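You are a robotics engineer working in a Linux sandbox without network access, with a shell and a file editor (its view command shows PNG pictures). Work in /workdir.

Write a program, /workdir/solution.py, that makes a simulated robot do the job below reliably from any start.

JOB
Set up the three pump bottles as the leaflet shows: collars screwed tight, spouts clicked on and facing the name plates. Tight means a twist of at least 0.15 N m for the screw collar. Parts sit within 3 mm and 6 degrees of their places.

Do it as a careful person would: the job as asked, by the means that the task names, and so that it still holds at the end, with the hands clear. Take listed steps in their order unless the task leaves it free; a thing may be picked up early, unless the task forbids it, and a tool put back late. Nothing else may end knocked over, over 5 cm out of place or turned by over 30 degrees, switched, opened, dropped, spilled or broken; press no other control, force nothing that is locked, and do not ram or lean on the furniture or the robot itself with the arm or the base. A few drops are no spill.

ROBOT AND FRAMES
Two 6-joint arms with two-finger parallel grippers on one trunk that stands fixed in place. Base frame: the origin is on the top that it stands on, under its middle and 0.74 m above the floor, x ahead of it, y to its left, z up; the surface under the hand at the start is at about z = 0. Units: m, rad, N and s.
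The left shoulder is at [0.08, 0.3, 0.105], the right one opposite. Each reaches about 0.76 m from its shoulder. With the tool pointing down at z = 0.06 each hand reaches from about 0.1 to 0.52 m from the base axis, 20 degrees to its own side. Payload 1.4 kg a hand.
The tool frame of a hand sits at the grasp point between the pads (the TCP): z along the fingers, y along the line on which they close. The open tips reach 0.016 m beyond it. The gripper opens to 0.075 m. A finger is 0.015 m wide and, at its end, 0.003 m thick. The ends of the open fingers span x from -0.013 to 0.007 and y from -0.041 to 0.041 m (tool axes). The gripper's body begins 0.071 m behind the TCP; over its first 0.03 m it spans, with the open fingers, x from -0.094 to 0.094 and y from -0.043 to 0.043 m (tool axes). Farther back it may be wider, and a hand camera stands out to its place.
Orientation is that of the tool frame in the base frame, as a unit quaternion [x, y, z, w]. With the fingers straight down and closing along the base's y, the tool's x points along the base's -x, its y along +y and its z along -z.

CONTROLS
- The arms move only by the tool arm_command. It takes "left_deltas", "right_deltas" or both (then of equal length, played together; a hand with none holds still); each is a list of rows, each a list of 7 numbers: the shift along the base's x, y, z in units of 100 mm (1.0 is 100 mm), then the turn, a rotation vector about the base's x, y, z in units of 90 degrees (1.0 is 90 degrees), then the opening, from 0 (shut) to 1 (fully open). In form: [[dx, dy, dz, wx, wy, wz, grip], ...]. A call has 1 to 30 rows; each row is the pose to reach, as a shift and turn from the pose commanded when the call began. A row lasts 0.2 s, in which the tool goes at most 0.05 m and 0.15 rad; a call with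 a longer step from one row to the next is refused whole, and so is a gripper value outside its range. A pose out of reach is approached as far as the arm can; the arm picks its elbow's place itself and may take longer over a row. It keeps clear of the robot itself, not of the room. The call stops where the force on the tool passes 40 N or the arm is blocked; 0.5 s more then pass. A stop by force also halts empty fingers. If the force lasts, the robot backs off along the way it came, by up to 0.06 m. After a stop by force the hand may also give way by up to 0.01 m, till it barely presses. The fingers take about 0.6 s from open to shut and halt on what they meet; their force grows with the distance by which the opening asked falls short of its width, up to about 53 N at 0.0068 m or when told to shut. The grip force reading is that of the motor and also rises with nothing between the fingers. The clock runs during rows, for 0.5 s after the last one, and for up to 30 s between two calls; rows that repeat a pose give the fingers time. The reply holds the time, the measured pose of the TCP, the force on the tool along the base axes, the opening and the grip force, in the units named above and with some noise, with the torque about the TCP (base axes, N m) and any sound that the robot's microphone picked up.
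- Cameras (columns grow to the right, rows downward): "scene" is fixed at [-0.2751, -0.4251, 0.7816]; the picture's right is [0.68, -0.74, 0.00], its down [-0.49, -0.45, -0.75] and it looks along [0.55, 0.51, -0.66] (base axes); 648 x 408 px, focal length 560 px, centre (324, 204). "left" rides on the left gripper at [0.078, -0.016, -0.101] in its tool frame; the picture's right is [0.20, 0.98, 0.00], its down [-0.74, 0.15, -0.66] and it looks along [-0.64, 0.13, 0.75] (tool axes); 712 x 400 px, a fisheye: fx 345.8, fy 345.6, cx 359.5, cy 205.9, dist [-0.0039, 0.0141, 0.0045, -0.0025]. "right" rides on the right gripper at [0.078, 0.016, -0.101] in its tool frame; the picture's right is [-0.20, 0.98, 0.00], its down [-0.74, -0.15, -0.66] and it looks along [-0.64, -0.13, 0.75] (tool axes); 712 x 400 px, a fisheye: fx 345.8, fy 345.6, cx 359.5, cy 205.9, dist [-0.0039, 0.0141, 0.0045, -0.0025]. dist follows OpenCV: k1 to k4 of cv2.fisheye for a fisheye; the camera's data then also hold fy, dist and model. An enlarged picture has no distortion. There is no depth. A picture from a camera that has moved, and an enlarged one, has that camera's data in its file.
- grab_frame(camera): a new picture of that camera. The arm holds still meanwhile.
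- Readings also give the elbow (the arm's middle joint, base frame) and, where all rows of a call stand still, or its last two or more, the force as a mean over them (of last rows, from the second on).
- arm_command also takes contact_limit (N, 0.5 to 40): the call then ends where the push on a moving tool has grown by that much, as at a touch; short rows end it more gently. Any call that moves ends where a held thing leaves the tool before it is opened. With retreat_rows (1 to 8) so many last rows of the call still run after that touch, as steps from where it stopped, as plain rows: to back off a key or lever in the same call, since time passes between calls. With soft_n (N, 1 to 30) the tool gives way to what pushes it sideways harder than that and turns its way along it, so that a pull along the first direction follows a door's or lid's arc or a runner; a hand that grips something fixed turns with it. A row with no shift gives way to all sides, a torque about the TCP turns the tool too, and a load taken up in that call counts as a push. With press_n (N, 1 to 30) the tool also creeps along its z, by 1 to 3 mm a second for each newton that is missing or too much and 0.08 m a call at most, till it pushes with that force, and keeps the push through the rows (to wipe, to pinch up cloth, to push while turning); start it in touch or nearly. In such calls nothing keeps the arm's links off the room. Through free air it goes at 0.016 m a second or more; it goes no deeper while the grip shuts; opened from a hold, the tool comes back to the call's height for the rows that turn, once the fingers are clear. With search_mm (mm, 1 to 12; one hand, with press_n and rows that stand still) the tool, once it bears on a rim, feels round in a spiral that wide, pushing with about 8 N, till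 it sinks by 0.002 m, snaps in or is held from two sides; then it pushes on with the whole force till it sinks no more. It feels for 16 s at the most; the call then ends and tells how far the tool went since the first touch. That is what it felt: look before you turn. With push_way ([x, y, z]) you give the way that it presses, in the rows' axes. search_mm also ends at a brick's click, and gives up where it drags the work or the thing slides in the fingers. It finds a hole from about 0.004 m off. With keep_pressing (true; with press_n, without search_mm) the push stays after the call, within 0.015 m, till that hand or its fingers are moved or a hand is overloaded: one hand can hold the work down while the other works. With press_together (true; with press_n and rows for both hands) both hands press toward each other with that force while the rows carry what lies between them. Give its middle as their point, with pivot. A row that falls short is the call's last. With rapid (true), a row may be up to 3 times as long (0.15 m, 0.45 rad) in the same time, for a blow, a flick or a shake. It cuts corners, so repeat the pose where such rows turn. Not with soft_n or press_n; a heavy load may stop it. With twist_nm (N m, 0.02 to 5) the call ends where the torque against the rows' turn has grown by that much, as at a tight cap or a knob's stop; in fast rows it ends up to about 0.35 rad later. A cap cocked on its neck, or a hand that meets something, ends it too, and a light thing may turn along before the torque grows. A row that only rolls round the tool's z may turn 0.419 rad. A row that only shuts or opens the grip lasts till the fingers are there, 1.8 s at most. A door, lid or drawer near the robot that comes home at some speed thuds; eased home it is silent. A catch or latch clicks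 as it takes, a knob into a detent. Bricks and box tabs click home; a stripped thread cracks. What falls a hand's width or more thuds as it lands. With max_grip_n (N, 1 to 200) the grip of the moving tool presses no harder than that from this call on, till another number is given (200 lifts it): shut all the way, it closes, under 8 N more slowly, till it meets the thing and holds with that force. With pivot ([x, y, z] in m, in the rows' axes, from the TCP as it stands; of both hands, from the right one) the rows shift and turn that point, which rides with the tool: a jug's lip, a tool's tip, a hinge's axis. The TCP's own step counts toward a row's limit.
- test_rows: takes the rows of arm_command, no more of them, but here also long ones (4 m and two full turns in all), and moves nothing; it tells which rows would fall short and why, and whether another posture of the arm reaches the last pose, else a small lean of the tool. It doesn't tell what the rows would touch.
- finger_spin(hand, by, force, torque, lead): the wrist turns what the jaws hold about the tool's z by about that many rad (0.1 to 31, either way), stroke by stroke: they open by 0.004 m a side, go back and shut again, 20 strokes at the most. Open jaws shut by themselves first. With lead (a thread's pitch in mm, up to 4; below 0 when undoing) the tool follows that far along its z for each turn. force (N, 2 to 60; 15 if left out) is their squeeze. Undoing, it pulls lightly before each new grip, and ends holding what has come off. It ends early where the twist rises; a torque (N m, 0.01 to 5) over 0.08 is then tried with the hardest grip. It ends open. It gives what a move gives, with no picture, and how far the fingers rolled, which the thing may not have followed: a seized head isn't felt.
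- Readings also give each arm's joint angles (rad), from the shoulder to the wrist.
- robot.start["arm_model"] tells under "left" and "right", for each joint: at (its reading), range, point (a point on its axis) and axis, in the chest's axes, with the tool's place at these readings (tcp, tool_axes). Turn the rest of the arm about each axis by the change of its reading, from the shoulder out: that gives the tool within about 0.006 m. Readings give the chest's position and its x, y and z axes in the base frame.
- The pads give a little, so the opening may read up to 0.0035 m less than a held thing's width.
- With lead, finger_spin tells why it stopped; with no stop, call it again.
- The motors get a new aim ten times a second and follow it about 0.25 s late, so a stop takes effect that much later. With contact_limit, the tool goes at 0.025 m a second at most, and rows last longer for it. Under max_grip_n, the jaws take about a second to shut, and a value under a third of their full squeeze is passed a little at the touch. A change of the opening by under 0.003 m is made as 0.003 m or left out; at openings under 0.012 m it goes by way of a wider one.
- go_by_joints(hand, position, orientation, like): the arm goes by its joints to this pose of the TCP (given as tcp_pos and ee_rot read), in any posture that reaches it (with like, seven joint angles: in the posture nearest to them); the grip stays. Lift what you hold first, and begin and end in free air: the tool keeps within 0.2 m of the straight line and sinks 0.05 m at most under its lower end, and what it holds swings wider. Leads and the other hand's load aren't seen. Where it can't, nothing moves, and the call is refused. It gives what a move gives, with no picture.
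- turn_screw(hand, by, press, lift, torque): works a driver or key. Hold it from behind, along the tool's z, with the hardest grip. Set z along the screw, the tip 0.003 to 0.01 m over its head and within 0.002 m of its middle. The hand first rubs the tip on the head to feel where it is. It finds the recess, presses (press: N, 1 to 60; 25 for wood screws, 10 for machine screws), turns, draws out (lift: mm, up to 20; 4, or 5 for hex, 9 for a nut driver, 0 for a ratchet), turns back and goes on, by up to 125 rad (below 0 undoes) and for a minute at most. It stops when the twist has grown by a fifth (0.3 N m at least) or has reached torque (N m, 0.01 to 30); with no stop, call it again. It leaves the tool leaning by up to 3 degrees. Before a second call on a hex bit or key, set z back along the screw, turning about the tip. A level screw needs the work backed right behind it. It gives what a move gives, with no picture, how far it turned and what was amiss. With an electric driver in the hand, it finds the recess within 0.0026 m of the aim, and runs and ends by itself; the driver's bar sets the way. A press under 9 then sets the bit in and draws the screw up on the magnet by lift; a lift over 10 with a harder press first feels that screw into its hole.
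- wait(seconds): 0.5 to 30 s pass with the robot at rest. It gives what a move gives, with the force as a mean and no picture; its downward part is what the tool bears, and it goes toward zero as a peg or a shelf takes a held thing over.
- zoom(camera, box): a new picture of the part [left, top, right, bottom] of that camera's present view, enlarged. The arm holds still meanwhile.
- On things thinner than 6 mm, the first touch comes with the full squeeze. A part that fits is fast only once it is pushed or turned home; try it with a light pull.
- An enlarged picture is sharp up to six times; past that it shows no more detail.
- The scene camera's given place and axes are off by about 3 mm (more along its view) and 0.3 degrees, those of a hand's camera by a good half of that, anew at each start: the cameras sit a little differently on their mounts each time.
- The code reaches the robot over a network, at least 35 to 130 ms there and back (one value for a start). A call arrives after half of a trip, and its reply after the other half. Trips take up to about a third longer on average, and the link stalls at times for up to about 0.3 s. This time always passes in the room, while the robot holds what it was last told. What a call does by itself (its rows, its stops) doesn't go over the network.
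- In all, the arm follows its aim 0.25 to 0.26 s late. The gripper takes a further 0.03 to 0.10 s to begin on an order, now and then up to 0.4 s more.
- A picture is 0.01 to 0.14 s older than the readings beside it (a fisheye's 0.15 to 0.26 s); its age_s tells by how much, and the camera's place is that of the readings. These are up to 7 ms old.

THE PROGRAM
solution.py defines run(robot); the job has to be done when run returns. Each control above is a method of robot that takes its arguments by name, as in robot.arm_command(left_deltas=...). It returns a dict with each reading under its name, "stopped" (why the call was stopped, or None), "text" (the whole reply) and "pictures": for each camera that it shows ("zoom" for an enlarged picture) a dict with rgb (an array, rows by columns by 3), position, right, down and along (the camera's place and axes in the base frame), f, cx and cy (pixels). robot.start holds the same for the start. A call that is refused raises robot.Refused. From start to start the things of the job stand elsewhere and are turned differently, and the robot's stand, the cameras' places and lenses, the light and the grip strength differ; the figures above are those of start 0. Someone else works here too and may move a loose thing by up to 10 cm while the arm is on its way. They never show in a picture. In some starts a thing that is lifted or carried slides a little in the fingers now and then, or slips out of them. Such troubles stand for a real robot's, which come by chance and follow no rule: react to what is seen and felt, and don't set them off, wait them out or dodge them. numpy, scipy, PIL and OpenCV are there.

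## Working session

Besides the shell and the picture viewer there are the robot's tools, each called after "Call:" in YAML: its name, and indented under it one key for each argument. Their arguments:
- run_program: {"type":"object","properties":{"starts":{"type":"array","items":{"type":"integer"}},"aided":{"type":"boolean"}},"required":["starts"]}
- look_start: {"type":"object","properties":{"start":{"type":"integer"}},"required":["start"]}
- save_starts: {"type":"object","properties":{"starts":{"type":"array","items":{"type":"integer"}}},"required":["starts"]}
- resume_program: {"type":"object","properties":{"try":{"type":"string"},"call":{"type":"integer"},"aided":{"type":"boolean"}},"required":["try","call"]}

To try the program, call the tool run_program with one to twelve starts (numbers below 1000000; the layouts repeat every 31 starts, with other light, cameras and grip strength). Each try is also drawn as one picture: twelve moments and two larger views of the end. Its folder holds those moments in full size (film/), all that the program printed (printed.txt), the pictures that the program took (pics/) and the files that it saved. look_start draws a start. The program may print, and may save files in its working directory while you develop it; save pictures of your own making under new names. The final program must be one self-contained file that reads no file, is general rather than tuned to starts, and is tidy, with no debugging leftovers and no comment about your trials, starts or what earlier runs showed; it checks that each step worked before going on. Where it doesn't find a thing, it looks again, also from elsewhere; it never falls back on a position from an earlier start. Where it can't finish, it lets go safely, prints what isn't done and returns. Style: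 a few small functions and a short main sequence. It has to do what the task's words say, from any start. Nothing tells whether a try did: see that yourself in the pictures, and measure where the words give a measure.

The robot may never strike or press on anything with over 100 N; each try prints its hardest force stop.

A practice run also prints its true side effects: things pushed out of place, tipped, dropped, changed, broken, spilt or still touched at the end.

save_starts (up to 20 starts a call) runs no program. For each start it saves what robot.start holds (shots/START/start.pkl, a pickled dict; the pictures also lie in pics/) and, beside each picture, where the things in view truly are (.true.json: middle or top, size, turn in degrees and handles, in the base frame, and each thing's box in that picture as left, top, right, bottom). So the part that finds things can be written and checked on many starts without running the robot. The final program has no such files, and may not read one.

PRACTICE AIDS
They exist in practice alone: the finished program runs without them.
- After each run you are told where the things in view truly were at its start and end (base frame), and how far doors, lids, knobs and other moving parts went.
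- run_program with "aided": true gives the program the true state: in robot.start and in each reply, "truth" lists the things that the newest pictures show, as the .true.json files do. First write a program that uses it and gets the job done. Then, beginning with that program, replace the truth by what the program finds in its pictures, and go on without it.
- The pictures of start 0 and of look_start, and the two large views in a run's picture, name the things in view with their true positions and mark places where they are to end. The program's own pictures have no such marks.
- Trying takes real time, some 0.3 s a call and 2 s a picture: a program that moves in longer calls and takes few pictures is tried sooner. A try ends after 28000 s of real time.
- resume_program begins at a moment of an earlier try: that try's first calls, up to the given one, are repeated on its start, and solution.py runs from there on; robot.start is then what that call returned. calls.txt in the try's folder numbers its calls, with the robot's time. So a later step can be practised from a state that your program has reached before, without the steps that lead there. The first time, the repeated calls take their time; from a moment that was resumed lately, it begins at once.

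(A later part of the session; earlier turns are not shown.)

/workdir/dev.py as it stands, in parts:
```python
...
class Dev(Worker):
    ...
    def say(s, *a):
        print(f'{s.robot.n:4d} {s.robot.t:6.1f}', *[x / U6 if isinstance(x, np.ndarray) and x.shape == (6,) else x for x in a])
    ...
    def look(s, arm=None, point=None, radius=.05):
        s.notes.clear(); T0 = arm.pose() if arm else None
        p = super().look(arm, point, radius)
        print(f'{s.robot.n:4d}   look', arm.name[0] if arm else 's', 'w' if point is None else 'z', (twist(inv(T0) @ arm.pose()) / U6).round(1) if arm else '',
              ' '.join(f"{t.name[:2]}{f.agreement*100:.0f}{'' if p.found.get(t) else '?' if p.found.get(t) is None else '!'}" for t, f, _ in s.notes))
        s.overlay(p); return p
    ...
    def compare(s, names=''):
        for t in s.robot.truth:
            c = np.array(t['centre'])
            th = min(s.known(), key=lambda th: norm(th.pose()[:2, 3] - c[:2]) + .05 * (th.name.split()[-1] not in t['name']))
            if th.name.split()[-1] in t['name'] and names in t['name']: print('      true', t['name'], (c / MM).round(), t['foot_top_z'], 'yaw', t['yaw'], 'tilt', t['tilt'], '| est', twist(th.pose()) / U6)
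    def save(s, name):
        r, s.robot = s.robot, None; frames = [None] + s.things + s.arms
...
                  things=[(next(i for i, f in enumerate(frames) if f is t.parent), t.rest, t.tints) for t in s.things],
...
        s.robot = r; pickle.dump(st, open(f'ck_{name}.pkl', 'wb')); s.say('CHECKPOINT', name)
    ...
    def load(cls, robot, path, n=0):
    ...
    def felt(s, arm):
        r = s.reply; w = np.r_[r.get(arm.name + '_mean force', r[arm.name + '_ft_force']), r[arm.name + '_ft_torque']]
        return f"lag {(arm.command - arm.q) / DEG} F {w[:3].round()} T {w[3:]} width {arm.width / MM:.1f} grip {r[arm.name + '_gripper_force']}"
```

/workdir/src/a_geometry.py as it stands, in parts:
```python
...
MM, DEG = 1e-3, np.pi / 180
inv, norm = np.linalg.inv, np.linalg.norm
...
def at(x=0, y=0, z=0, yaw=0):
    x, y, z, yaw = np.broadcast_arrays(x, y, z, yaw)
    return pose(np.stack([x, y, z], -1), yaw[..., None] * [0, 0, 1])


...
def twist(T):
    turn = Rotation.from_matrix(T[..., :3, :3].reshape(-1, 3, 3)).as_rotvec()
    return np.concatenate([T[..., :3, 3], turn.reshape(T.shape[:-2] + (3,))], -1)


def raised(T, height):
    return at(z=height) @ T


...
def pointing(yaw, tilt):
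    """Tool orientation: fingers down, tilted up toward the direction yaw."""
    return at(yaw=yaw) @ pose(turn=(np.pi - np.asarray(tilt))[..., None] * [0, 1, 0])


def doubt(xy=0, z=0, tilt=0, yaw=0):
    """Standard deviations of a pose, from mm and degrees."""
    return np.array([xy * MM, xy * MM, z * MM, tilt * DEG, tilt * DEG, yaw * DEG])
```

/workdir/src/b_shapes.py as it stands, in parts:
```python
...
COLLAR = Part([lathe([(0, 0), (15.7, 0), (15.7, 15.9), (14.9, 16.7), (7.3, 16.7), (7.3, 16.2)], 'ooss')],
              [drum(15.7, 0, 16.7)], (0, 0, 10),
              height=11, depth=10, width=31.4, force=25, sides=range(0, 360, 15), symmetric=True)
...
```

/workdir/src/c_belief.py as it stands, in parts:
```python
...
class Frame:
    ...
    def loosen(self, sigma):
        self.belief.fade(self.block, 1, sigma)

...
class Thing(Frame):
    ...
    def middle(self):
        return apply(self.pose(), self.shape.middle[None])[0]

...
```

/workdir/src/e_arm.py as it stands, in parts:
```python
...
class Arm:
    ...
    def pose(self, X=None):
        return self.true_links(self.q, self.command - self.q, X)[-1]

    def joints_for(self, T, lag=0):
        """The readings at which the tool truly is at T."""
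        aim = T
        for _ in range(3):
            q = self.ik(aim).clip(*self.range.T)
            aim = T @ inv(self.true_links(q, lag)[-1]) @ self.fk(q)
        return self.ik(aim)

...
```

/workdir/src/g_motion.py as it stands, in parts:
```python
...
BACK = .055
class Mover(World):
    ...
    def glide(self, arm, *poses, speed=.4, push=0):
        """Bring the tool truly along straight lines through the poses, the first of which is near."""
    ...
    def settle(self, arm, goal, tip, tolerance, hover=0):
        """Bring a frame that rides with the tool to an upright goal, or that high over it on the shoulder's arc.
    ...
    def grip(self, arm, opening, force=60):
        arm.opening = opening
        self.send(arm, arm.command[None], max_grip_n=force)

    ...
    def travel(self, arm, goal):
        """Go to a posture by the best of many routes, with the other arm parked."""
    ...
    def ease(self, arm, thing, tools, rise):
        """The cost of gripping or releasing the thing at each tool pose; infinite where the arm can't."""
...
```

```bash
cd /workdir && cat src/f_world* src/g_motion*
```

```text
# ---------------------------------------------------------------- what is where

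TINTS = {'blue': (-.25, .27), 'cream': (.08, -.16), 'red': (.65, -.15)}
ON_TABLE, LOOSE, SURPRISE = doubt(8, .05, .05, 5), doubt(3, 1, .3, 4), doubt(4, 4, .8, .8)


class Trouble(Exception):
    """A step did not work."""


class World:
    def __init__(self, robot):
        self.robot, self.belief, self.rng = robot, Belief(), np.random.default_rng(0)
        self.arms = [Arm(self.belief, robot.start, name) for name in ('left', 'right')]
        self.scene = Frame(self.belief, None, camera_pose(robot.start['pictures']['scene']), doubt(3, 5, .3, .3))
        self.lenses = {name: Picture(data) for name, data in robot.start['pictures'].items()}
        self.tray, self.rack, self.leaflet = self.things = [
            Thing(self.belief, name, shape) for name, shape in (('tray', TRAY), ('rack', RACK), ('leaflet', LEAFLET))]
        self.bottles, self.pumps, self.collars, self.spouts, self.plates = kinds = [
            [Thing(self.belief, name, shape) for _ in POCKETS] for name, shape in
            (('bottle', BOTTLE), ('pump', PUMP), ('collar', COLLAR), ('spout', SPOUT), ('name plate', PLATE))]
        self.things += sum(kinds, [])
        for x, pump, plate in zip((-.062, 0, .062), self.pumps, self.plates):
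            pump.put(self.rack, at(x, .0424, .010), doubt(.7, .3, .5, 0))
            plate.put(self.rack, at(x, -.0297, .008), doubt(.6, .3, 1.5, 1))

    def known(self):
        return [thing for thing in self.things if thing.known()]

    def lost(self):
        return [thing for thing in self.things if thing.rest is None]

    def solids(self, *without):
        solids = POLE + [solid for thing in self.known() if thing not in without for solid in thing.solids()]
        return solids + [(self.tray.pose() @ place, size) for place, size in NEIGHBOURS * self.tray.known()]

    def region(self):
        """Low and high corner of the table's part where the things of the job may be."""
        return TABLE + self.tray.pose()[:2, 3] if self.tray.known() else np.array([[.05, -.55], [.55, .45]])

    def shoot(self, arm=None, point=None, radius=.05):
        """A picture from an arm's camera or the scene's, enlarged around a point if one is given."""
        name, camera = (arm.name, arm.camera) if arm else ('scene', self.scene)
        lens = self.lenses[name]
        if point is None:
            data = self.robot.grab_frame(camera=name)['pictures'][name]
        else:
            spot = apply(inv(camera.pose()), point[None])
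            half = np.clip(radius * lens.f / norm(spot), 60 if arm else 34, 195) * np.array([1 if arm else 1.588, 1])
            centre = lens.project(spot)[0].clip(half, lens.size - half)
            data = self.robot.zoom(camera=name, box=np.r_[centre - half, centre + half].tolist())['pictures']['zoom']
        picture = Picture(data)
        aim = inv((arm.read_pose if arm else np.eye(4)) @ camera.rest) @ camera_pose(data)
        picture.arm, picture.pose = arm, lambda X=None: camera.pose(X) @ aim
        self.block_view(picture)
        table = apply(inv(picture.pose()), lattice(self.region(), .015))
        table = table[picture.sees(table)]
        if point is None and len(table) > 300:
            lens.white = np.median(picture.tints(table), 0)
        picture.white = lens.white
        return picture

    def block_view(self, picture, thing=None):
        balls = np.vstack([arm.balls(arm.q, arm.width) for arm in self.arms if thing not in arm.fingers])
        picture.block(inv(picture.pose()), self.solids(thing), balls)

    def measure(self, picture, thing, slack=np.zeros(6)):
        """Fit the thing and take that in if it agrees.  True, False, or None where too little of it shows."""
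        if not picture.inside(apply(thing.seen_from(picture)(), thing.shape.edges[::7, :3])).any():
            return None
        T, J = self.belief.linear(thing.seen_from(picture))
        self.block_view(picture, thing)
        extra = J[:, thing.block] * slack
        fit = picture.fit(partial(picture.visible, thing.shape), T, J @ self.belief.P @ J.T + extra @ extra.T)
        self.note(picture, thing, T, J, slack, fit)
        if fit is None or fit.agreement < (.65 if slack.any() else .5):
            return False if fit and fit.shown > .4 else None
        thing.loosen(slack)
        self.belief.fuse(J, fit.H, fit.b)
        if fit.shown > .4 and np.any(picture.white) and thing.shape in (BOTTLE, PLATE):
            thing.tints.append(np.median(picture.tints(apply(thing.seen_from(picture)(), thing.shape.balls[:, :3])), 0))
        return True

    def align(self, picture):
        """Find a hand camera's pose from all things at once, which is safer than from any one."""
        arm, anchor, edges = picture.arm, self.tray.pose(), []
        for thing in self.known():
            if thing is not arm.held:
                self.block_view(picture, thing)
                seen, place = picture.visible(thing.shape, thing.seen_from(picture)(), 100)[0], inv(anchor) @ thing.pose()
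                edges.append(np.c_[apply(place, seen[:, :3]), seen[:, 3:6] @ place[:3, :3].T])
        edges = np.vstack(edges)
        T, J = self.belief.linear(self.tray.seen_from(picture))
        S, slack = J @ self.belief.P @ J.T, J[:, arm.wobble] * SURPRISE
        fit = picture.fit(lambda T: (edges[picture.inside(apply(T, edges[:, :3]))], 1), T, S + slack @ slack.T)
        self.note(picture, self.tray, T, J, SURPRISE, fit)
        if fit and fit.agreement > .55:
            if fit.twist @ np.linalg.solve(np.eye(6) + fit.H @ S, fit.H @ fit.twist) > 30:
                self.belief.fade(arm.wobble, 1, SURPRISE)
            self.belief.fuse(J, fit.H, fit.b)

    def note(self, *a):
        pass

    def look(self, arm=None, point=None, radius=.05):
        """Refine everything from a new picture, which keeps for each thing whether it was there."""
        picture = self.shoot(arm, point, radius)
        if arm and point is None and self.tray.known():
            self.align(picture)
        things = (arm.fingers if arm else []) + [thing for thing in self.known() if thing is not self.leaflet]
        picture.found = {thing: self.measure(picture, thing) for thing in things}
        return picture

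    def candidates(self, picture, shape, region):
        """Free places where the picture shows the shape, as (merit, pose), best first."""
        self.block_view(picture)
        view, ranked = inv(picture.pose()), []
        for T in picture.scan(shape, view, region):
            J = self.belief.linear(lambda X: inv(picture.pose(X)) @ T)[1] * (not self.tray.known())
            fit = picture.fit(partial(picture.visible, shape), view @ T, J @ self.belief.P @ J.T + np.diag(LOOSE ** 2))
            if fit and fit.shown > .4 and (shape is LEAFLET or gaps(placed(T, shape.balls), self.solids()).min() > -.008):
                ranked.append((fit.agreement * min(1, fit.shown + .3), T @ moved(fit.twist * [1, 1, 0, 0, 0, 1])))
        return sorted(ranked, key=lambda candidate: -candidate[0])

    def identify(self, arm, point):
        """Take an enlarged picture of the place and see which of the lost parts is there."""
        picture, best = self.shoot(arm, point, .06), (.7, None, None)
        for thing in {thing.shape: thing for thing in self.lost() if isinstance(thing.shape, Part)}.values():
            for agreement, T in self.candidates(picture, thing.shape, point[:2] + [[-.02], [.02]])[:1]:
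                best = (agreement, T, thing) if agreement > best[0] else best
        if best[2]:
            best[2].put(None, best[1], ON_TABLE)
            self.measure(picture, best[2])

    def discover(self, picture):
        """Search the picture for all that is lost, the big things first."""
        for thing, needed in (self.tray, .76), (self.rack, .8), (self.leaflet, .62):
            if not thing.known() and (thing is self.tray or self.tray.known()):
                region = self.tray.pose()[:2, 3] + [[.12, -.15], [.26, .15]] if thing is self.leaflet else self.region()
                for merit, T in self.candidates(picture, thing.shape, region)[:1]:
                    if merit > needed:
                        thing.put(None, T, ON_TABLE)
                        self.measure(picture, thing)
        for shape in BOTTLE, COLLAR, SPOUT:
            def wanted():
                return all(isinstance(thing.shape, Part) for thing in self.lost()) and shape in [thing.shape for thing in self.lost()]
            for merit, T in self.candidates(picture, shape, self.region()) if wanted() else []:
                if merit > .45 and wanted() and gaps(placed(T, shape.balls), self.solids()).min() > -.008:
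                    self.identify(picture.arm, apply(T, shape.middle[None])[0])

    def covered(self, picture, points):
        """Where a small part would have shown whole in the picture."""
        self.block_view(picture)
        view = inv(picture.pose())
        near = norm(apply(view, points), axis=1) < 2 * picture.pose()[2, 3]
        return near & np.all([picture.sees(apply(view, points + .012 * side)) for side in FACES[:16:4]], 0)

    @staticmethod
    def by_colour(things):
        """The three things in the order of the pockets."""
        return min(itertools.permutations(things), key=lambda order: sum(
            norm(np.median(thing.tints, 0) - TINTS[colour]) ** 2 for colour, thing in zip(POCKETS, order) if thing.tints))


# ---------------------------------------------------------------- moving without touching

PARKED = np.array([-1, -.3, 1.7, 1.2, np.pi / 2, 0])
BACK = .055


class Mover(World):
    def take_in(self, reply):
        self.reply = reply
        for arm in self.arms:
            arm.read(reply)

    def jump(self, arm, q):
        """Go by the joints, which also makes the commanded pose known."""
        T = arm.fk(q)
        orientation = Rotation.from_matrix(T[:3, :3]).as_quat().tolist()
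        self.take_in(self.robot.go_by_joints(hand=arm.name, position=T[:3, 3].tolist(), orientation=orientation))
        arm.command = q

    def unfold(self):
        """Both hands rise out of their start and open."""
        rows = np.c_[np.linspace(.125, 1, 8)[:, None] ** [1, 1, 1, 1, 2, 1] * [0, 0, 1.3, 0, -.4, 0], np.ones(8)].tolist()
        self.take_in(self.robot.arm_command(left_deltas=rows, right_deltas=rows))

    def send(self, arm, commands, **options):
        """Play joint commands, one to a row."""
        for part in np.array_split(commands, (len(commands) + 23) // 24):
            start, T = arm.fk(arm.command), arm.fk(part)
            turns = twist(T @ inv(start))[:, 3:] / (90 * DEG)
            rows = np.c_[(T - start)[:, :3, 3] * 10, turns, np.full(len(part), arm.opening / OPEN)].tolist()
            self.take_in(self.robot.arm_command(**{arm.name + '_deltas': rows}, **options))
            arm.command = part[-1]
            if self.reply['stopped']:
                reason = self.reply['stopped']
                self.jump(arm, arm.q)
                raise Trouble(reason)

    def drive(self, arm, path, speed=.85, push=0):
        """Make the readings follow a closely spaced path.

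        Pictures are older than their readings, so the last rows let the arm come to rest."""
        strides, commands = arm.strides(path), path + arm.lags(path) + arm.give(path, push)
        count = int(strides.sum() / speed) + 3
        pace = np.cumsum(np.minimum(np.arange(count) + 1, count - np.arange(count)).clip(0, 3))
        commands = np.vstack([arm.command, resampled(commands, strides, pace / pace[-1]).clip(*arm.range.T)])
        for _ in range(4):
            long = np.flatnonzero(arm.strides(commands) > .98)
            commands = np.insert(commands, long + 1, (commands[long] + commands[long + 1]) / 2, 0)
        self.send(arm, np.vstack([commands[1:]] + [commands[-1]] * 3))

    def glide(self, arm, *poses, speed=.4, push=0):
        """Bring the tool truly along straight lines through the poses, the first of which is near."""
        tools = line(poses)
        path = arm.joints_for(tools)
        if arm.margin(path).min() < 0:
            raise Trouble('out of reach')
        path = arm.joints_for(tools, arm.lags(np.vstack([np.linspace(arm.q, path[0], 8), path]))[8:])
        self.drive(arm, np.vstack([np.linspace(arm.q, path[0], 8), path]), speed, push)

    def nudge(self, arm, step, rows=3):
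        """Turn some joints a little, and leave the others stuck where they are."""
        way, give = np.sign(step), arm.give(arm.q)
        lag = way * (way * (arm.command - arm.q - give)).clip(FRICTION, 1.5 * FRICTION)
        goal = np.where(step, arm.q + step + lag + give, arm.command).clip(*arm.range.T)
        self.send(arm, arm.command + np.linspace(0, 1 + 2 / rows, rows + 3)[1:, None].clip(0, 1) * (goal - arm.command))

    def settle(self, arm, goal, tip, tolerance, hover=0):
        """Bring a frame that rides with the tool to an upright goal, or that high over it on the shoulder's arc.

        Each joint that moves stops a little at random, so as few as will do are nudged.  True if none was."""
        for nudges in range(6):
            tools = arm.true_links(arm.q + 1e-5 * np.eye(7, 6, -1), arm.command - arm.q)[-1]
            errors = twist(inv(goal) @ tools @ tip)
            arc = (errors[2] - errors[0]) / (errors[2, 2] - errors[0, 2]) * [1, 1, 0, 1, 1, 1]
            errors = (errors - errors[:, 2:3] * arc - [0, 0, hover, 0, 0, 0]) / tolerance
            J = (errors[1:] - errors[0]).T / 1e-5 * np.array(list(itertools.product([0, 1], repeat=6)))[:, None]
            steps = -np.linalg.pinv(J) @ errors[0] * J.any(1)
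            left = ((errors[0] + (J @ steps[..., None])[..., 0]) ** 2).sum(1) + ((J * SCATTER) ** 2).sum((1, 2))
            left += 2 * J.any((1, 2)) + (steps ** 2).sum(1) / (2 * DEG) ** 2
            best = np.where(arm.margin(arm.q + steps) > 0, left, np.inf).argmin()
            self.say('settle', errors[0] * tolerance, (steps[best] / DEG).round(2).tolist())
            if best == 0:
                break
            self.nudge(arm, steps[best])
        return nudges == 0

    def sink(self, arm, depth):
        """Lower the tool with the shoulder alone, which keeps it on a known arc."""
        self.nudge(arm, -depth / arm.jacobian(arm.q)[2, 1] * np.eye(6)[1], 6)

    def grip(self, arm, opening, force=60):
        arm.opening = opening
        self.send(arm, arm.command[None], max_grip_n=force)

    def obstacles(self, arm, *without):
        other = self.arms[arm is self.arms[0]]
        limbs = other.balls(other.q, other.width)[:40]
        return self.solids(arm.held, *without) + [(pose(ball[:3]), ball[[3, 3, 3, 3]]) for ball in limbs]

    @staticmethod
    def crowding(arm, q, width, solids, room, load=()):
        """For each posture, how far things intrude on the room wanted around the arm, and the least gap."""
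        balls = arm.balls(q, width, load)
        own, moving = balls[..., None, :7:2, :], balls[..., 5:, :]
        gap = np.minimum(gaps(moving, solids), moving[..., 2] - moving[..., 3])
        to_own = norm(moving[..., 12:, None, :3] - own[..., :3], axis=-1) - own[..., 3]
        gap[..., 12:] = np.minimum(gap[..., 12:], to_own.min(-1) - moving[..., 12:, 3] - .01)
        size = moving[..., 3].clip(0, .02)
        return (np.maximum(1 - gap / (room + size), 0) ** 2).sum(-1), (gap - .2 * size).min(-1)

    def travel(self, arm, goal):
        """Go to a posture by the best of many routes, with the other arm parked."""
        other = self.arms[arm is self.arms[0]]
        if goal is not PARKED and norm(other.q - PARKED) > .2:
            self.travel(other, PARKED)
        load = [placed(arm.held.seen_from(arm)(), arm.held.shape.balls)] if arm.held else []
        solids, best = self.obstacles(arm), (np.inf, 0, None)
        lifts = np.array(list(itertools.product([0, .12, .3, .55], repeat=2)))[..., None] * [0, -1, 0, 0, 0, 0]
        for spread in 0, .15, .3, .3, .5, .5:
            vias = (np.array([arm.q, goal]) + lifts + self.rng.normal(0, spread, lifts.shape)).clip(*(arm.range + [.03, -.03]).T)
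            routes = [np.array([arm.q, *pair, goal]) for pair in vias]
            lengths = np.array([norm(np.diff(route, axis=0) * [1.5, 1.5, 1.5, 1, 1, .7], axis=1) for route in routes])
            paths = np.array([resampled(*both, np.linspace(0, 1, 91)) for both in zip(routes, lengths)])
            crowd, gap = self.crowding(arm, paths[:, 2::3], max(arm.width, arm.opening), solids, .018, load)
            costs = lengths.sum(1) * (1 + 2 * crowd.mean(1)) + 1000 * np.maximum(.003 - gap.min(1), 0)
            best = min(best, *zip(costs, gap.min(1), paths), key=lambda route: route[0])
            if best[1] > .003:
                break
        if best[1] < -.004:
            raise Trouble('no clear way')
        self.drive(arm, best[2])

    def view(self, arms, points):
        """Send one of the arms to where its camera sees the points best, and return that arm."""
        options = []
        for arm in arms:
            reach, swing, height, roll, tilt = self.rng.uniform([.1, -2, .16, -1.5, -.3], [.5, 2, .3, 1.5, .7], (3000, 5)).T
            q = arm.ik(at(*arm.points[0, :2], yaw=swing) @ at(reach, 0, height) @ pointing(roll, tilt))
            q, lens = q[arm.margin(q) > .1], self.lenses[arm.name]
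            views = inv(arm.true_links(q, 0)[-1] @ arm.camera.rest)
            spots = apply(views, thinned(points, 200))
            worth = np.minimum(1, .35 / norm(spots, axis=-1)) ** 2 * (abs(lens.project(spots) - [356, 160]) < [290, 130]).all(-1)
            ranked = np.argsort(-worth.sum(1))[:120]
            ranked = ranked[self.crowding(arm, q[ranked], OPEN, self.obstacles(arm), .02)[1] > .04]
            for k in ranked[:30]:
                lens.block(views[k], self.solids(), arm.balls(q[k], OPEN))
                options.append(((worth[k] * lens.sees(spots[k])).sum(), arm, q[k]))
        _, arm, q = max(options, key=lambda option: option[0])
        arm.opening = OPEN
        self.travel(arm, q)
        return arm

    def ease(self, arm, thing, tools, rise):
        """The cost of gripping or releasing the thing at each tool pose; infinite where the arm can't."""
        stops = [tools @ at(z=-BACK), tools @ at(z=-BACK / 3), tools, raised(tools, rise / 2), raised(tools, rise)]
        q = arm.joints_for(np.stack(stops, -3))
        margin, costs = arm.margin(q).min(-1), np.full(tools.shape[:-2], np.inf)
        good = margin > 3 * DEG
        if good.any():
            crowd, gap = self.crowding(arm, q[good], thing.shape.gape, self.obstacles(arm, thing), .006)
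            tilt, reach = np.arccos(-tools[good, 2, 2].clip(-1, 1)), norm(tools[good, :2, 3] - arm.points[0, :2], axis=-1)
            costs[good] = np.where(gap.min(-1) > 0, .3 * crowd.sum(-1) + 2 * tilt ** 2 + 4 * reach ** 2
                                   + 2 * np.maximum(1 - margin[good] / .25, 0) ** 2, np.inf)
        return costs
```

```bash
cd /workdir && cat src/h_task* ; cat dev.py tail.py build.sh ed.py x3.py x6.py
```

```text
# ---------------------------------------------------------------- handling parts

class Seat(collections.namedtuple('Seat', 'parent rest entry')):
    """Where a part belongs on its parent, and the height over that at which it begins to go in."""

    def pose(self, height=0):
        return raised(self.parent.pose() @ self.rest if self.parent else self.rest, height)


TRIES = (0, 0), (0, 0), (1, 0), (-1, 0), (0, 1), (0, -1), (2, 0), (-2, 0), (1, 1), (-1, -1), (1, -1), (-1, 1)


class Worker(Mover):
    def survey(self):
        """Find everything, and let each arm learn its errors from views of the tray."""
        self.discover(self.shoot())
        self.unfold()
        for arm in self.arms:
            self.jump(arm, PARKED)
        self.search(self.things[:3])
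        for arm, thing in itertools.product(self.arms, (self.tray, self.rack)):
            self.look(self.view([arm], thing.halo()))
        self.search(self.things)

    def search(self, wanted):
        """Look from ever new places until none of these things is lost."""
        unseen = []
        for _ in range(14):
            if all(thing.known() for thing in wanted):
                return
            if len(unseen) < 8:
                unseen = lattice(self.region(), .015, .01)
                bases = [(at(*arm.points[0]), np.array([.04, .04, .1, .04])) for arm in self.arms]
                unseen = unseen[gaps(np.c_[unseen, unseen[:, 2]], self.solids() + bases) > .005]
                picture = self.look()
            else:
                picture = self.look(self.view(self.arms, unseen))
            self.discover(picture)
            unseen = unseen[~self.covered(picture, unseen)]
        raise Trouble(f'found no {self.lost()[0].name}')

    def costs(self, thing, T, rise):
        """The cost of each arm's grasps of the thing if it stood at T."""
        return np.array([self.ease(arm, thing, T @ thing.shape.grasps, rise) for arm in self.arms])

    def plan(self, thing, seat):
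        """The best arm and grasp that take the thing to the seat, and the cost."""
        there = self.costs(thing, seat.pose(), seat.entry + .015)
        total = self.costs(thing, thing.pose(), self.rise(thing)) + (there.min(-1, keepdims=True) if thing.shape.symmetric else there)
        total += .5 * np.array([norm(arm.q - PARKED) < .2 for arm in self.arms])[:, None, None]
        k, *grasp = np.unravel_index(total.argmin(), total.shape)
        return self.arms[k], thing.shape.grasps[tuple(grasp)], total.min()

    @staticmethod
    def rise(thing):
        return .1 if thing.shape is PUMP else .035

    def inspect(self, arm, thing):
        """Measure the thing with the arm's camera; it is lost if it isn't there."""
        picture = self.look(arm)
        if not picture.found[thing] and not self.measure(picture, thing, doubt(8, 1, 1, 10)):
            thing.rest = thing.parent = None
            raise Trouble(f'the {thing.name} is not where it was')

    def pick(self, arm, thing, grasp):
        shape = thing.shape
        arm.opening = shape.gape
        self.travel(arm, arm.joints_for(thing.pose() @ grasp @ at(z=-BACK)))
        self.inspect(arm, thing)
        self.look(arm, thing.middle(), .07)
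        self.glide(arm, arm.pose(), thing.pose() @ grasp @ at(z=-BACK / 2), thing.pose() @ grasp, speed=.25)
        for _ in range(3):
            self.inspect(arm, thing)
            if self.settle(arm, thing.pose() @ shape.centre, inv(grasp) @ shape.centre, doubt(.8, .7, 1, 1.5)):
                break
        self.grip(arm, 0, shape.force)
        if abs(arm.width - shape.width + .001) > .004:
            raise Trouble(f'no hold on the {thing.name}')
        self.hold(arm, thing, grasp)
        self.look(arm, thing.middle(), .06)
        self.grasp = grasp; self.say('in hand', twist(inv(thing.shape.centre) @ self.grasp @ thing.seen_from(arm)() @ thing.shape.centre))
        self.glide(arm, arm.pose(), raised(arm.pose(), self.rise(thing)), speed=.3)

    def hold(self, arm, thing, grasp):
        """The thing now rides with the hand, which has centred and squared it."""
        arm.held, shape = thing, thing.shape
        thing.attach(arm, doubt(1, .5, 1, 2))
        square = shape.centre @ at(yaw=np.arctan2(-grasp[0, 1], grasp[1, 1]))
        flat = shape in (BOTTLE, PLATE)
        self.belief.pin(lambda X: inv(square) @ grasp @ thing.seen_from(arm)(X) @ square,
                        np.array([1, .2 * MM, 1, .4 * DEG, 1, .5 * DEG if flat else 1]))

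    def check_hold(self, arm, jolt=doubt(.3, .3, 2, .5)):
        """Measure how the held thing sits in the fingers."""
        thing = arm.held
        thing.loosen(jolt)
        picture = self.look(arm, thing.middle(), .07)
        if not picture.found[thing] and not self.measure(picture, thing, doubt(4, 4, 8, 5)):
            raise Trouble(f'the {thing.name} has slipped')
        self.say('in hand', twist(inv(thing.shape.centre) @ self.grasp @ thing.seen_from(arm)() @ thing.shape.centre))

    def aim(self, arm, seat, height):
        """The tool pose that holds the thing at that height over its seat."""
        return seat.pose(height) @ inv(arm.held.seen_from(arm)())

    def error(self, arm, seat, height):
        return twist(inv(seat.pose(height)) @ arm.held.pose())

    def carry(self, arm, seat):
        """Take the held thing over its seat, turned as suits the arm best.  Returns the seat so turned."""
        thing = arm.held
        self.check_hold(arm)
        costs = self.ease(arm, thing, seat.pose() @ thing.shape.turns @ inv(thing.seen_from(arm)()), seat.entry + .015)
        if np.isinf(costs.min()):
            raise Trouble('out of reach')
        seat = seat._replace(rest=seat.rest @ thing.shape.turns[costs.argmin()])
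        self.travel(arm, arm.joints_for(self.aim(arm, seat, seat.entry + .015)))
        self.look(arm)
        self.check_hold(arm)
        return seat

    def line_up(self, arm, seat, tolerance, offset=(0, 0)):
        """Hold the thing just over the seat's rim.  The offset is along the tool's tilt and across it."""
        self.glide(arm, arm.pose(), self.aim(arm, seat, seat.entry + .006), speed=.2)
        shift = pose(apply(at(yaw=heading(arm.pose())), np.array([[*offset, 0]]))[0])
        self.look(None, seat.pose(seat.entry)[:3, 3], .06)
        for _ in range(3):
            self.check_hold(arm, doubt(.05, .05, .2, .1))
            if self.settle(arm, shift @ seat.pose(seat.entry), arm.held.seen_from(arm)(), tolerance, .004):
                break

    def enter(self, arm, seat, depth, play):
        """Let the held thing sink that deep past the seat's rim, trying all around if it is blocked."""
        for offset in np.array(TRIES) * play:
            self.line_up(arm, seat, doubt(play / MM / 3, 1.5, 1, 1 if arm.held.shape in (BOTTLE, PLATE) else 3), offset)
            for _ in range(2):
                if self.error(arm, seat, seat.entry - depth)[2] > depth / 3:
                    self.sink(arm, self.error(arm, seat, seat.entry - depth)[2])
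            self.say('entered', self.error(arm, seat, seat.entry - depth))
            self.check_hold(arm)
            self.say('seen', self.error(arm, seat, seat.entry - depth))
            if self.error(arm, seat, seat.entry - depth)[2] < depth / 2:
                return
        raise Trouble(f'the {arm.held.name} does not go in')

    def release(self, arm, seat, sigma):
        thing, arm.held = arm.held, None
        self.grip(arm, thing.shape.gape - .004)
        thing.put(seat.parent, seat.rest, sigma)
        self.glide(arm, arm.pose(), arm.pose() @ at(z=-BACK))
        self.look(arm)


# ---- dev harness
import pickle, time, traceback, os, faulthandler, sys
T_BEGIN = time.time()
def watchdog(seconds=150):
    sys.stdout.flush(); faulthandler.dump_traceback_later(seconds, exit=True, file=sys.__stderr__)
    if time.time() - T_BEGIN > 3600: raise SystemExit('dev time limit')
np.set_printoptions(precision=2, suppress=True, linewidth=200)
U6 = np.array([MM] * 3 + [DEG] * 3)
class Spy:
    first = True
    def __init__(s, robot): s.r, s.start, s.Refused, s.n, s.truth, s.t = robot, robot.start, robot.Refused, 0, [], 0
    def __getattr__(s, name):
        def call(**k):
            watchdog(1500 if s.first else 300); s.first = False; s.n += 1; r = getattr(s.r, name)(**k); watchdog(); s.t = r.get('time', s.t)
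            if r.get('pictures') and 'truth' in r: s.truth = r['truth']
            extra = [l for l in r['text'].split('\n') if not l.startswith(('time', 'left_', 'right_', 'chest', 'left joints allow', 'right joints allow'))]
            if extra and name not in ('zoom', 'grab_frame'): print(f'   [{s.n} {name}]', ' | '.join(extra)[:400])
            return r
        return call
class Dev(Worker):
    notes = []
    def say(s, *a):
        print(f'{s.robot.n:4d} {s.robot.t:6.1f}', *[x / U6 if isinstance(x, np.ndarray) and x.shape == (6,) else x for x in a])
    def note(s, picture, thing, T, J, slack, fit):
        if fit: s.notes.append((thing, fit, slack.any()))
    def look(s, arm=None, point=None, radius=.05):
        s.notes.clear(); T0 = arm.pose() if arm else None
        p = super().look(arm, point, radius)
        print(f'{s.robot.n:4d}   look', arm.name[0] if arm else 's', 'w' if point is None else 'z', (twist(inv(T0) @ arm.pose()) / U6).round(1) if arm else '',
              ' '.join(f"{t.name[:2]}{f.agreement*100:.0f}{'' if p.found.get(t) else '?' if p.found.get(t) is None else '!'}" for t, f, _ in s.notes))
        s.overlay(p); return p
    def overlay(s, p):
        I = p.data['rgb'][..., ::-1].copy()
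        for th in (p.arm.fingers if p.arm else []) + s.known():
            T = inv(p.pose()) @ th.pose()
            if not p.inside(apply(T, th.shape.edges[::7, :3])).any(): continue
            s.block_view(p, th); E, _ = p.visible(th.shape, T, 150)
            for u in (p.outline(E, T)[0] if len(E) else []): cv2.circle(I, tuple(int(x) for x in (u * 8).round()), 6, (0, 255, 0), -1, cv2.LINE_AA, 3)
        cv2.imwrite(f'o{s.robot.n:04d}.jpg', I)
    def identify(s, arm, point):
        n = len(s.lost()); before = s.lost(); super().identify(arm, point)
        s.say('identify', (point / MM).round(), [t.name for t in before if t.rest is not None])
    def plan(s, thing, seat):
        t = time.process_time(); r = super().plan(thing, seat); g = r[1]
        s.say('plan', thing.name, (thing.pose()[:3, 3] / MM).round(), r[0].name, 'tilt', round(np.arctan2(-g[2, 0], -g[2, 2]) / DEG), 'cost', round(r[2], 2), f'{time.process_time()-t:.1f}s'); return r
    def compare(s, names=''):
        for t in s.robot.truth:
            c = np.array(t['centre'])
            th = min(s.known(), key=lambda th: norm(th.pose()[:2, 3] - c[:2]) + .05 * (th.name.split()[-1] not in t['name']))
            if th.name.split()[-1] in t['name'] and names in t['name']: print('      true', t['name'], (c / MM).round(), t['foot_top_z'], 'yaw', t['yaw'], 'tilt', t['tilt'], '| est', twist(th.pose()) / U6)
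    def save(s, name):
        r, s.robot = s.robot, None; frames = [None] + s.things + s.arms
        st = dict(grasp=getattr(s, 'grasp', None), start=r.start, x=s.belief.x, P=s.belief.P, white={k: l.white for k, l in s.lenses.items()},
                  things=[(next(i for i, f in enumerate(frames) if f is t.parent), t.rest, t.tints) for t in s.things],
                  arms=[(a.q, a.command, None, a.opening, a.width, a.read_pose, next(i for i, f in enumerate(frames) if f is a.held), [f.rest for f in a.fingers]) for a in s.arms])
        s.robot = r; pickle.dump(st, open(f'ck_{name}.pkl', 'wb')); s.say('CHECKPOINT', name)
    @classmethod
    def load(cls, robot, path, n=0):
        st = pickle.load(open(path, 'rb')); spy = Spy(robot); spy.start = st['start']; spy.n = n; s = cls(spy); frames = [None] + s.things + s.arms
        s.belief.x, s.belief.P = st['x'], st['P']
        for k, w in st['white'].items(): s.lenses[k].white = w
        for t, (i, rest, tints) in zip(s.things, st['things']): t.parent, t.rest, t.tints = frames[i], rest, tints
        for a, (a.q, a.command, _, a.opening, a.width, a.read_pose, i, fr) in zip(s.arms, st['arms']):
            a.held = frames[i]
            for f, r in zip(a.fingers, fr): f.rest = r
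        s.grasp = st.get('grasp', np.eye(4)); return s
    def felt(s, arm):
        r = s.reply; w = np.r_[r.get(arm.name + '_mean force', r[arm.name + '_ft_force']), r[arm.name + '_ft_torque']]
        return f"lag {(arm.command - arm.q) / DEG} F {w[:3].round()} T {w[3:]} width {arm.width / MM:.1f} grip {r[arm.name + '_gripper_force']}"
_run = run
def run(robot):
    watchdog()
    try: _run(robot)
    finally: faulthandler.cancel_dump_traceback_later()
#!/bin/bash
# build.sh experiment.py : dev build
cd /workdir; cat src/[a-z]_*.py dev.py "$@" tail.py > solution.py; python3 -m py_compile solution.py && wc -l solution.py
def sub(f,a,b):
    f='/workdir/src/'+f+'.py' if '.' not in f else f
    s=open(f).read(); assert s.count(a)==1,(f,a,s.count(a)); open(f,'w').write(s.replace(a,b))
def between(f,a,b,new):
    f='/workdir/src/'+f+'.py' if '.' not in f else f
    s=open(f).read(); assert s.count(a)==1,(f,a,s.count(a)); i=s.index(a); j=s.index(b,i+1) if b else len(s); open(f,'w').write(s[:i]+new+s[j:])
def run(robot):
    w = Dev(Spy(robot))
    try:
        w.survey(); w.look(); w.compare('caddy'); w.save('survey')
        print([np.round(np.median(b.tints, 0), 2) for b in w.bottles], [np.round(np.median(b.tints, 0), 2) if b.tints else None for b in w.plates])
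        B = w.by_colour(w.bottles)
        for y, b in zip(POCKETS.values(), B):
            seat = Seat(w.tray, at(.014, y * MM, .008), .0257)
            arm, grasp, cost = w.plan(b, seat)
            w.pick(arm, b, grasp); seat = w.carry(arm, seat); w.enter(arm, seat, .008, doubt(.6, 1.5, 1, 1))
            w.glide(arm, arm.pose(), w.aim(arm, seat, -.001), speed=.2, free=False); w.say('down', w.error(arm, seat, 0))
            w.release(arm, seat, doubt(1, .3, .2, 1.5)); w.say('sits', twist(inv(seat.pose()) @ b.pose()))
        w.save('bottles')
        for b, p in zip(B, w.pumps):
            seat = Seat(b, at(z=.016), .088)
            arm, grasp, cost = w.plan(p, seat)
            w.pick(arm, p, grasp); seat = w.carry(arm, seat); w.enter(arm, seat, .012, doubt(1.2, 1.5, 1, 10))
            w.glide(arm, arm.pose(), w.aim(arm, seat, .04), speed=.25); w.check_hold(arm); w.say('half', w.error(arm, seat, .04))
            w.glide(arm, w.aim(arm, seat, .04), w.aim(arm, seat, .002), speed=.2, free=False); w.check_hold(arm); w.say('down', w.error(arm, seat, 0))
            w.release(arm, seat, doubt(.7, .3, .5, 0)); w.say('sits', twist(inv(seat.pose()) @ p.pose()))
        w.look(); w.compare('pump'); w.compare('caddy'); w.save('pumps')
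    except Exception:
        traceback.print_exc(file=sys.stdout)
def run(robot):
    w = Dev.load(robot, '/workdir/runs/014_start7/ck_pumps.pkl', 229)
    try:
        for t in w.pumps + w.bottles: t.loosen(doubt(.7, .1, .3, 0))
        p = w.pumps[2]; seat = Seat(p, at(z=.075), .049)
        c = min(w.collars, key=lambda c: w.plan(c, seat)[2])
        arm, grasp, cost = w.plan(c, seat)
        w.pick(arm, c, grasp); seat = w.carry(arm, seat)
        w.enter(arm, seat._replace(entry=.034), .008, .003)
        w.line_up(arm, seat._replace(entry=.015), doubt(.4, 1, .7, 10))
        for k in range(3):
            w.sink(arm, .006); w.say('sunk', w.error(arm, seat, 0), w.felt(arm)); w.check_hold(arm); w.say('seen', w.error(arm, seat, 0))
        w.compare('collar'); w.save('collar_on')
        rest = raised(seat.rest, w.error(arm, seat, 0)[2])
        w.glide(arm, arm.pose(), arm.pose())
        w.release(arm, Seat(p, rest, 0), doubt(.5, 2, 2, 0)); w.look(arm, c.middle(), .05); w.say('sits', twist(inv(seat.pose()) @ c.pose())); w.compare('collar'); w.save('collar_free')
    except Exception:
        traceback.print_exc(file=sys.stdout)
```

```bash
cd /workdir && ls runs | tail -8 && cat runs/015_start7/printed.txt | cut -c1-220 | tail -50 && tail -60 runs/015_start7/calls.txt | cut -c1-160 && ls runs/015_start7 | head -50
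```

```text
010_start2
010_start7
011_start7
012_start7
013_start7
014_start2
014_start7
015_start7
 246  380.3 in hand [-0.07 -0.   -1.31  0.9   0.39 -0.35]
 246  380.3 settle [ 0.43  0.96 -5.34  0.26  0.43 -0.17] [0.0, -0.63, 0.0, 0.0, -0.28, 0.0]
 247  383.0 settle [-1.    0.24 -1.68  0.08  0.77 -0.46] [0.0, 0.0, 0.0, 0.0, 0.0, 0.0]
 248   look l z [ 0.2  0.  -0.1 -0.  -0.  -0. ] fi89 fi78 tr96 bo86 pu25! pu41? co99 sp84
 248  383.0 in hand [-0.03 -0.03 -1.44  0.88  0.31 -0.14]
 248  383.0 settle [-1.    0.38 -1.82  0.03  0.62 -0.21] [0.0, 0.0, 0.0, 0.0, 0.0, 0.0]
 250  387.9 entered [-1.27 -0.03  1.14  0.35  1.14 -0.4 ]
 251   look l z [ 0.3  0.4 -0.1 -0.1 -0.1 -0. ] fi91 fi90 tr94 bo82 pu22! pu71 co100 sp81
 251  387.9 in hand [-0.11 -0.19 -1.41  1.01  0.44 -0.05]
 251  387.9 seen [-1.2   0.31  1.06  0.41  1.37 -0.23]
 253   look s z  tr100 bo95 bo100 pu86 sp85
 254   look l z [ 0.6  0.  -0.2 -0.  -0.1 -0. ] fi91 fi78 tr92 bo85 bo83 pu28! pu100 co99 sp72
 254  390.6 in hand [-0.07 -0.1  -1.42  0.87  0.35 -0.2 ]
 254  390.6 settle [ 0.31  0.43 -5.28  0.27  0.55 -0.18] [0.0, -0.63, 0.0, 0.0, 0.0, 0.41]
 255  393.0 settle [ 0.33  0.05 -5.21  0.12  0.53 -0.04] [0.0, -0.63, 0.0, 0.0, 0.0, 0.24]
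 256  394.6 settle [-0.29  0.25 -6.18 -0.06  0.44  0.47] [0.0, -0.74, 0.0, 0.0, 0.0, -0.21]
 257  396.2 settle [-0.09  0.07 -4.44 -0.02  0.4   0.43] [0.0, -0.53, 0.0, 0.0, 0.0, 0.0]
 258  397.8 settle [-0.15 -0.05 -4.23  0.    0.41  0.43] [0.0, -0.51, 0.0, 0.0, 0.0, -0.22]
 259  399.4 settle [-0.08  0.02 -4.12  0.03  0.36  0.11] [0.0, -0.49, 0.0, 0.0, 0.0, 0.0]
 261   look l z [-0.1 -0.  -0.2 -0.1 -0.  -0. ] fi90 fi89 tr94 bo88 bo67 pu32! pu100 co98 sp67
 261  401.0 in hand [-0.09 -0.07 -1.41  0.81  0.28 -0.13]
 261  401.0 settle [-0.16 -0.13 -3.61 -0.01  0.27  0.23] [0.0, -0.43, 0.0, 0.0, 0.0, -0.25]
 262  403.2 settle [-0.42 -0.05 -3.33 -0.03  0.19  0.25] [0.0, -0.4, 0.0, 0.0, 0.0, -0.43]
 263  404.8 settle [ 0.05  0.12 -0.36  0.14  0.01 -0.43] [0.0, 0.0, 0.0, 0.0, 0.0, 0.0]
 264   look l z [-0.   0.1  0.1 -0.  -0.  -0. ] fi91 fi83 tr94 bo87 pu35! pu100 co96 sp71
 264  404.8 in hand [-0.16 -0.04 -1.48  0.75  0.18 -0.23]
 264  404.8 settle [ 0.11  0.16 -0.5   0.06 -0.13 -0.49] [0.0, 0.0, 0.0, 0.0, 0.0, 0.0]
 265  407.7 sunk [-0.9   0.84 13.71  0.13 -0.02 -0.43] lag [ 0.25  1.03 -0.29 -0.25  0.48 -0.66] F [-4.  7. -2.] T [-0.01  0.1   0.02] width 30.4 grip 20.9
 266   look l z [ 0.   0.1 -0.  -0.   0.  -0. ] fi91 fi87 tr92 bo88 bo62 pu33! pu100 co99 sp71
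 266  407.7 in hand [-0.1  -0.16 -1.54  0.8   0.21 -0.25]
 266  407.7 seen [-0.78  0.82 13.68  0.2   0.01 -0.42]
 267  410.5 sunk [-0.73  0.23  9.26  0.5   0.4  -0.5 ] lag [ 0.21  1.18 -0.28 -0.2   0.51 -0.64] F [-4.  6. -2.] T [-0.03  0.1   0.04] width 30.4 grip 21.2
 268   look l z [-0.2  0.1 -0.1 -0.  -0.  -0. ] fi91 fi84 tr95 bo86 bo57 pu30! pu67 co98 sp71
 268  410.5 in hand [ 0.01 -0.06 -1.51  0.56  0.15  0.18]
 268  410.5 seen [-0.47  0.28  9.52  0.1   0.24 -0.02]
 269  413.3 sunk [ 0.42  0.35  7.93  0.2   0.14 -0.17] lag [ 0.25  1.77 -0.47  0.05  0.47 -0.42] F [-8. 10. -3.] T [-0.09  0.03  0.07] width 30.4 grip 20.2
 270   look l z [-0.1 -0.1  0.1  0.  -0.  -0. ] fi92 fi88 tr93 bo92 bo75 pu27! pu64 co92 sp74
 270  413.3 in hand [-0.22 -0.22 -1.52  0.31 -0.16 -0.06]
 270  413.3 seen [ 0.17 -0.02  7.88 -0.15 -0.2  -0.38]
      true screw collar [131. -15.   8.] [0.0, 0.017] yaw 103.0 tilt 0 | est [130.4  -12.01  -0.08   0.02   0.    -5.05]
      true screw collar [ 353. -116.  115.] [0.107, 0.123] yaw -104.0 tilt 1 | est [ 351.85 -113.37  106.55    1.13    0.06  -15.32]
      true screw collar [487. 118.   8.] [0.0, 0.017] yaw -75.0 tilt 0 | est [487.23 119.31  -0.03  -0.01  -0.01   2.16]
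 270  413.3 CHECKPOINT collar_on
 274   look l w [-0.4 -2.5 -0.4  0.1  0.2  0.4] tr78 fi85 fi88 tr100 bo92 pu61 pu71 co82 sp80
 275   look l z [-0.2  0.1  0.4  0.1  0.   0. ] fi97 fi96 tr100 bo59 pu56 pu68 co97 sp93
 275  419.0 sits [-0.12  0.75  8.49 -0.91 -0.13  0.  ]
      true screw collar [131. -15.   8.] [0.0, 0.017] yaw 103.0 tilt 0 | est [130.51 -11.98  -0.08   0.02   0.    -5.04]
      true screw collar [ 353. -115.  115.] [0.107, 0.123] yaw -104.0 tilt 0 | est [ 351.9  -112.43  107.18    0.43    0.41  -15.  ]
      true screw collar [487. 118.   8.] [0.0, 0.017] yaw -75.0 tilt 0 | est [487.36 119.29  -0.03  -0.01  -0.01   2.15]
 275  419.0 CHECKPOINT collar_free
216 338.5 s arm_command
217 338.6 s zoom
218 340.6 s arm_command
219 340.7 s zoom
220 344.2 s arm_command
221 344.4 s zoom
222 347.1 s arm_command
223 347.2 s zoom
224 350.1 s arm_command
225 350.2 s zoom
226 351.7 s arm_command
227 353.9 s arm_command
228 354.0 s grab_frame
229 354.8 s grab_frame
230 360.1 s arm_command
231 360.2 s grab_frame
232 361.1 s zoom
233 364.1 s arm_command
234 364.1 s grab_frame
235 366.6 s arm_command
236 366.6 s grab_frame
237 369.2 s arm_command
238 369.3 s zoom
239 372.1 s arm_command
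240 372.2 s zoom
241 376.8 s arm_command
242 376.9 s grab_frame
243 377.5 s zoom
244 380.3 s arm_command
245 380.4 s zoom
246 380.8 s zoom
247 383.0 s arm_command
248 383.1 s zoom
249 385.7 s arm_command
250 387.9 s arm_command
251 388.0 s zoom
252 390.6 s arm_command
253 390.6 s zoom
254 390.9 s zoom
255 393.0 s arm_command
256 394.6 s arm_command
257 396.2 s arm_command
258 397.8 s arm_command
259 399.4 s arm_command
260 401.0 s arm_command
261 401.1 s zoom
262 403.2 s arm_command
263 404.8 s arm_command
264 404.9 s zoom
265 407.7 s arm_command
266 407.8 s zoom
267 410.5 s arm_command
268 410.6 s zoom
269 413.3 s arm_command
270 413.4 s zoom
271 415.8 s arm_command
272 416.8 s arm_command
273 419.0 s arm_command
274 419.1 s grab_frame
275 419.7 s zoom
calls.txt
ck_collar_free.pkl
ck_collar_on.pkl
film
film.png
o0231.jpg
o0232.jpg
o0234.jpg
o0236.jpg
o0238.jpg
o0240.jpg
o0242.jpg
o0243.jpg
o0245.jpg
o0246.jpg
o0248.jpg
o0251.jpg
o0253.jpg
o0254.jpg
o0261.jpg
o0264.jpg
o0266.jpg
o0268.jpg
o0270.jpg
o0274.jpg
o0275.jpg
pics
printed.txt
solution.py
```

View /workdir/start0/pics/000_scene.png

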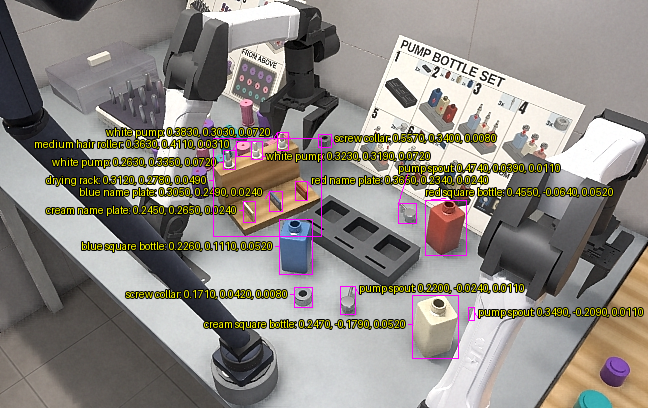

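```bash
cd /workdir && cat > x7.py <<'EOF'
def run(robot):
    w = Dev.load(robot, '/workdir/runs/015_start7/ck_collar_free.pkl', 275)
    try:
        c = next(c for c in w.collars if c.parent is not None); b = c.parent.parent
        yaws = np.arange(720, 0, -10) * DEG
        options = []
        for arm in w.arms:
            for tilt in (0, 10, 20, 30):
                grasps = COLLAR.centre @ pointing(yaws, tilt * DEG) @ at(z=-.008)
                ok = np.isfinite(w.ease(arm, c, pose(c.pose()[:3, 3]) @ grasps, .002))
                runs = [list(g) for k, g in itertools.groupby(range(len(ok)), lambda i: ok[i]) if k]
                r = max(runs, key=len, default=[])
                print(arm.name, tilt, len(r))
                if r: options.append((len(r), arm, grasps[r]))
        _, arm, grasps = max(options, key=lambda o: o[0])
        grasps = grasps[1:-1]
        def upright(): return pose(c.pose()[:3, 3])
        arm.opening = COLLAR.gape
        w.travel(arm, arm.joints_for(upright() @ grasps[0] @ at(z=-BACK)))
        w.look(arm); w.look(arm, c.middle(), .07)
        w.glide(arm, arm.pose(), upright() @ grasps[0] @ at(z=-BACK / 2), upright() @ grasps[0], speed=.25)
        for k in range(9):
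            for _ in range(2):
                c.loosen(doubt(.2, 1, .5)); w.look(arm)
                if w.settle(arm, upright() @ COLLAR.centre, inv(grasps[0]) @ COLLAR.centre, doubt(.8, .7, 1, 5)): break
            w.say('height', twist(inv(b.pose()) @ c.pose())); w.compare('collar') if k == 0 else None
            for t in w.robot.truth:
                if t['centre'][2] > .09 and 'collar' in t['name'] or 'red sq' in t['name'] or 'caddy' in t['name']: print('     ', t['name'], t['centre'], t['yaw'], t['tilt'])
            if k in (1, 4, 5): w.save(f's{k}')
            w.grip(arm, 0, 10); w.say('gripped', w.felt(arm))
            U = upright(); n = len(grasps)
            for part in np.array_split(np.arange(n), 3):
                idx = np.r_[max(part[0] - 1, 0), part]
                w.glide(arm, *[raised(U @ grasps[i], -i * 10 / 360 * .003) for i in idx], speed=.7, push=3); w.say('turned', w.felt(arm))
            w.grip(arm, COLLAR.gape)
            c.rest = raised(c.rest, -.001); c.loosen(doubt(.5, 1, .5))
            w.glide(arm, *[upright() @ g for g in grasps[::-1]], speed=.9)
    except Exception:
        traceback.print_exc(file=sys.stdout)
EOF
./build.sh x7.py
```

```text
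1259 solution.py
```

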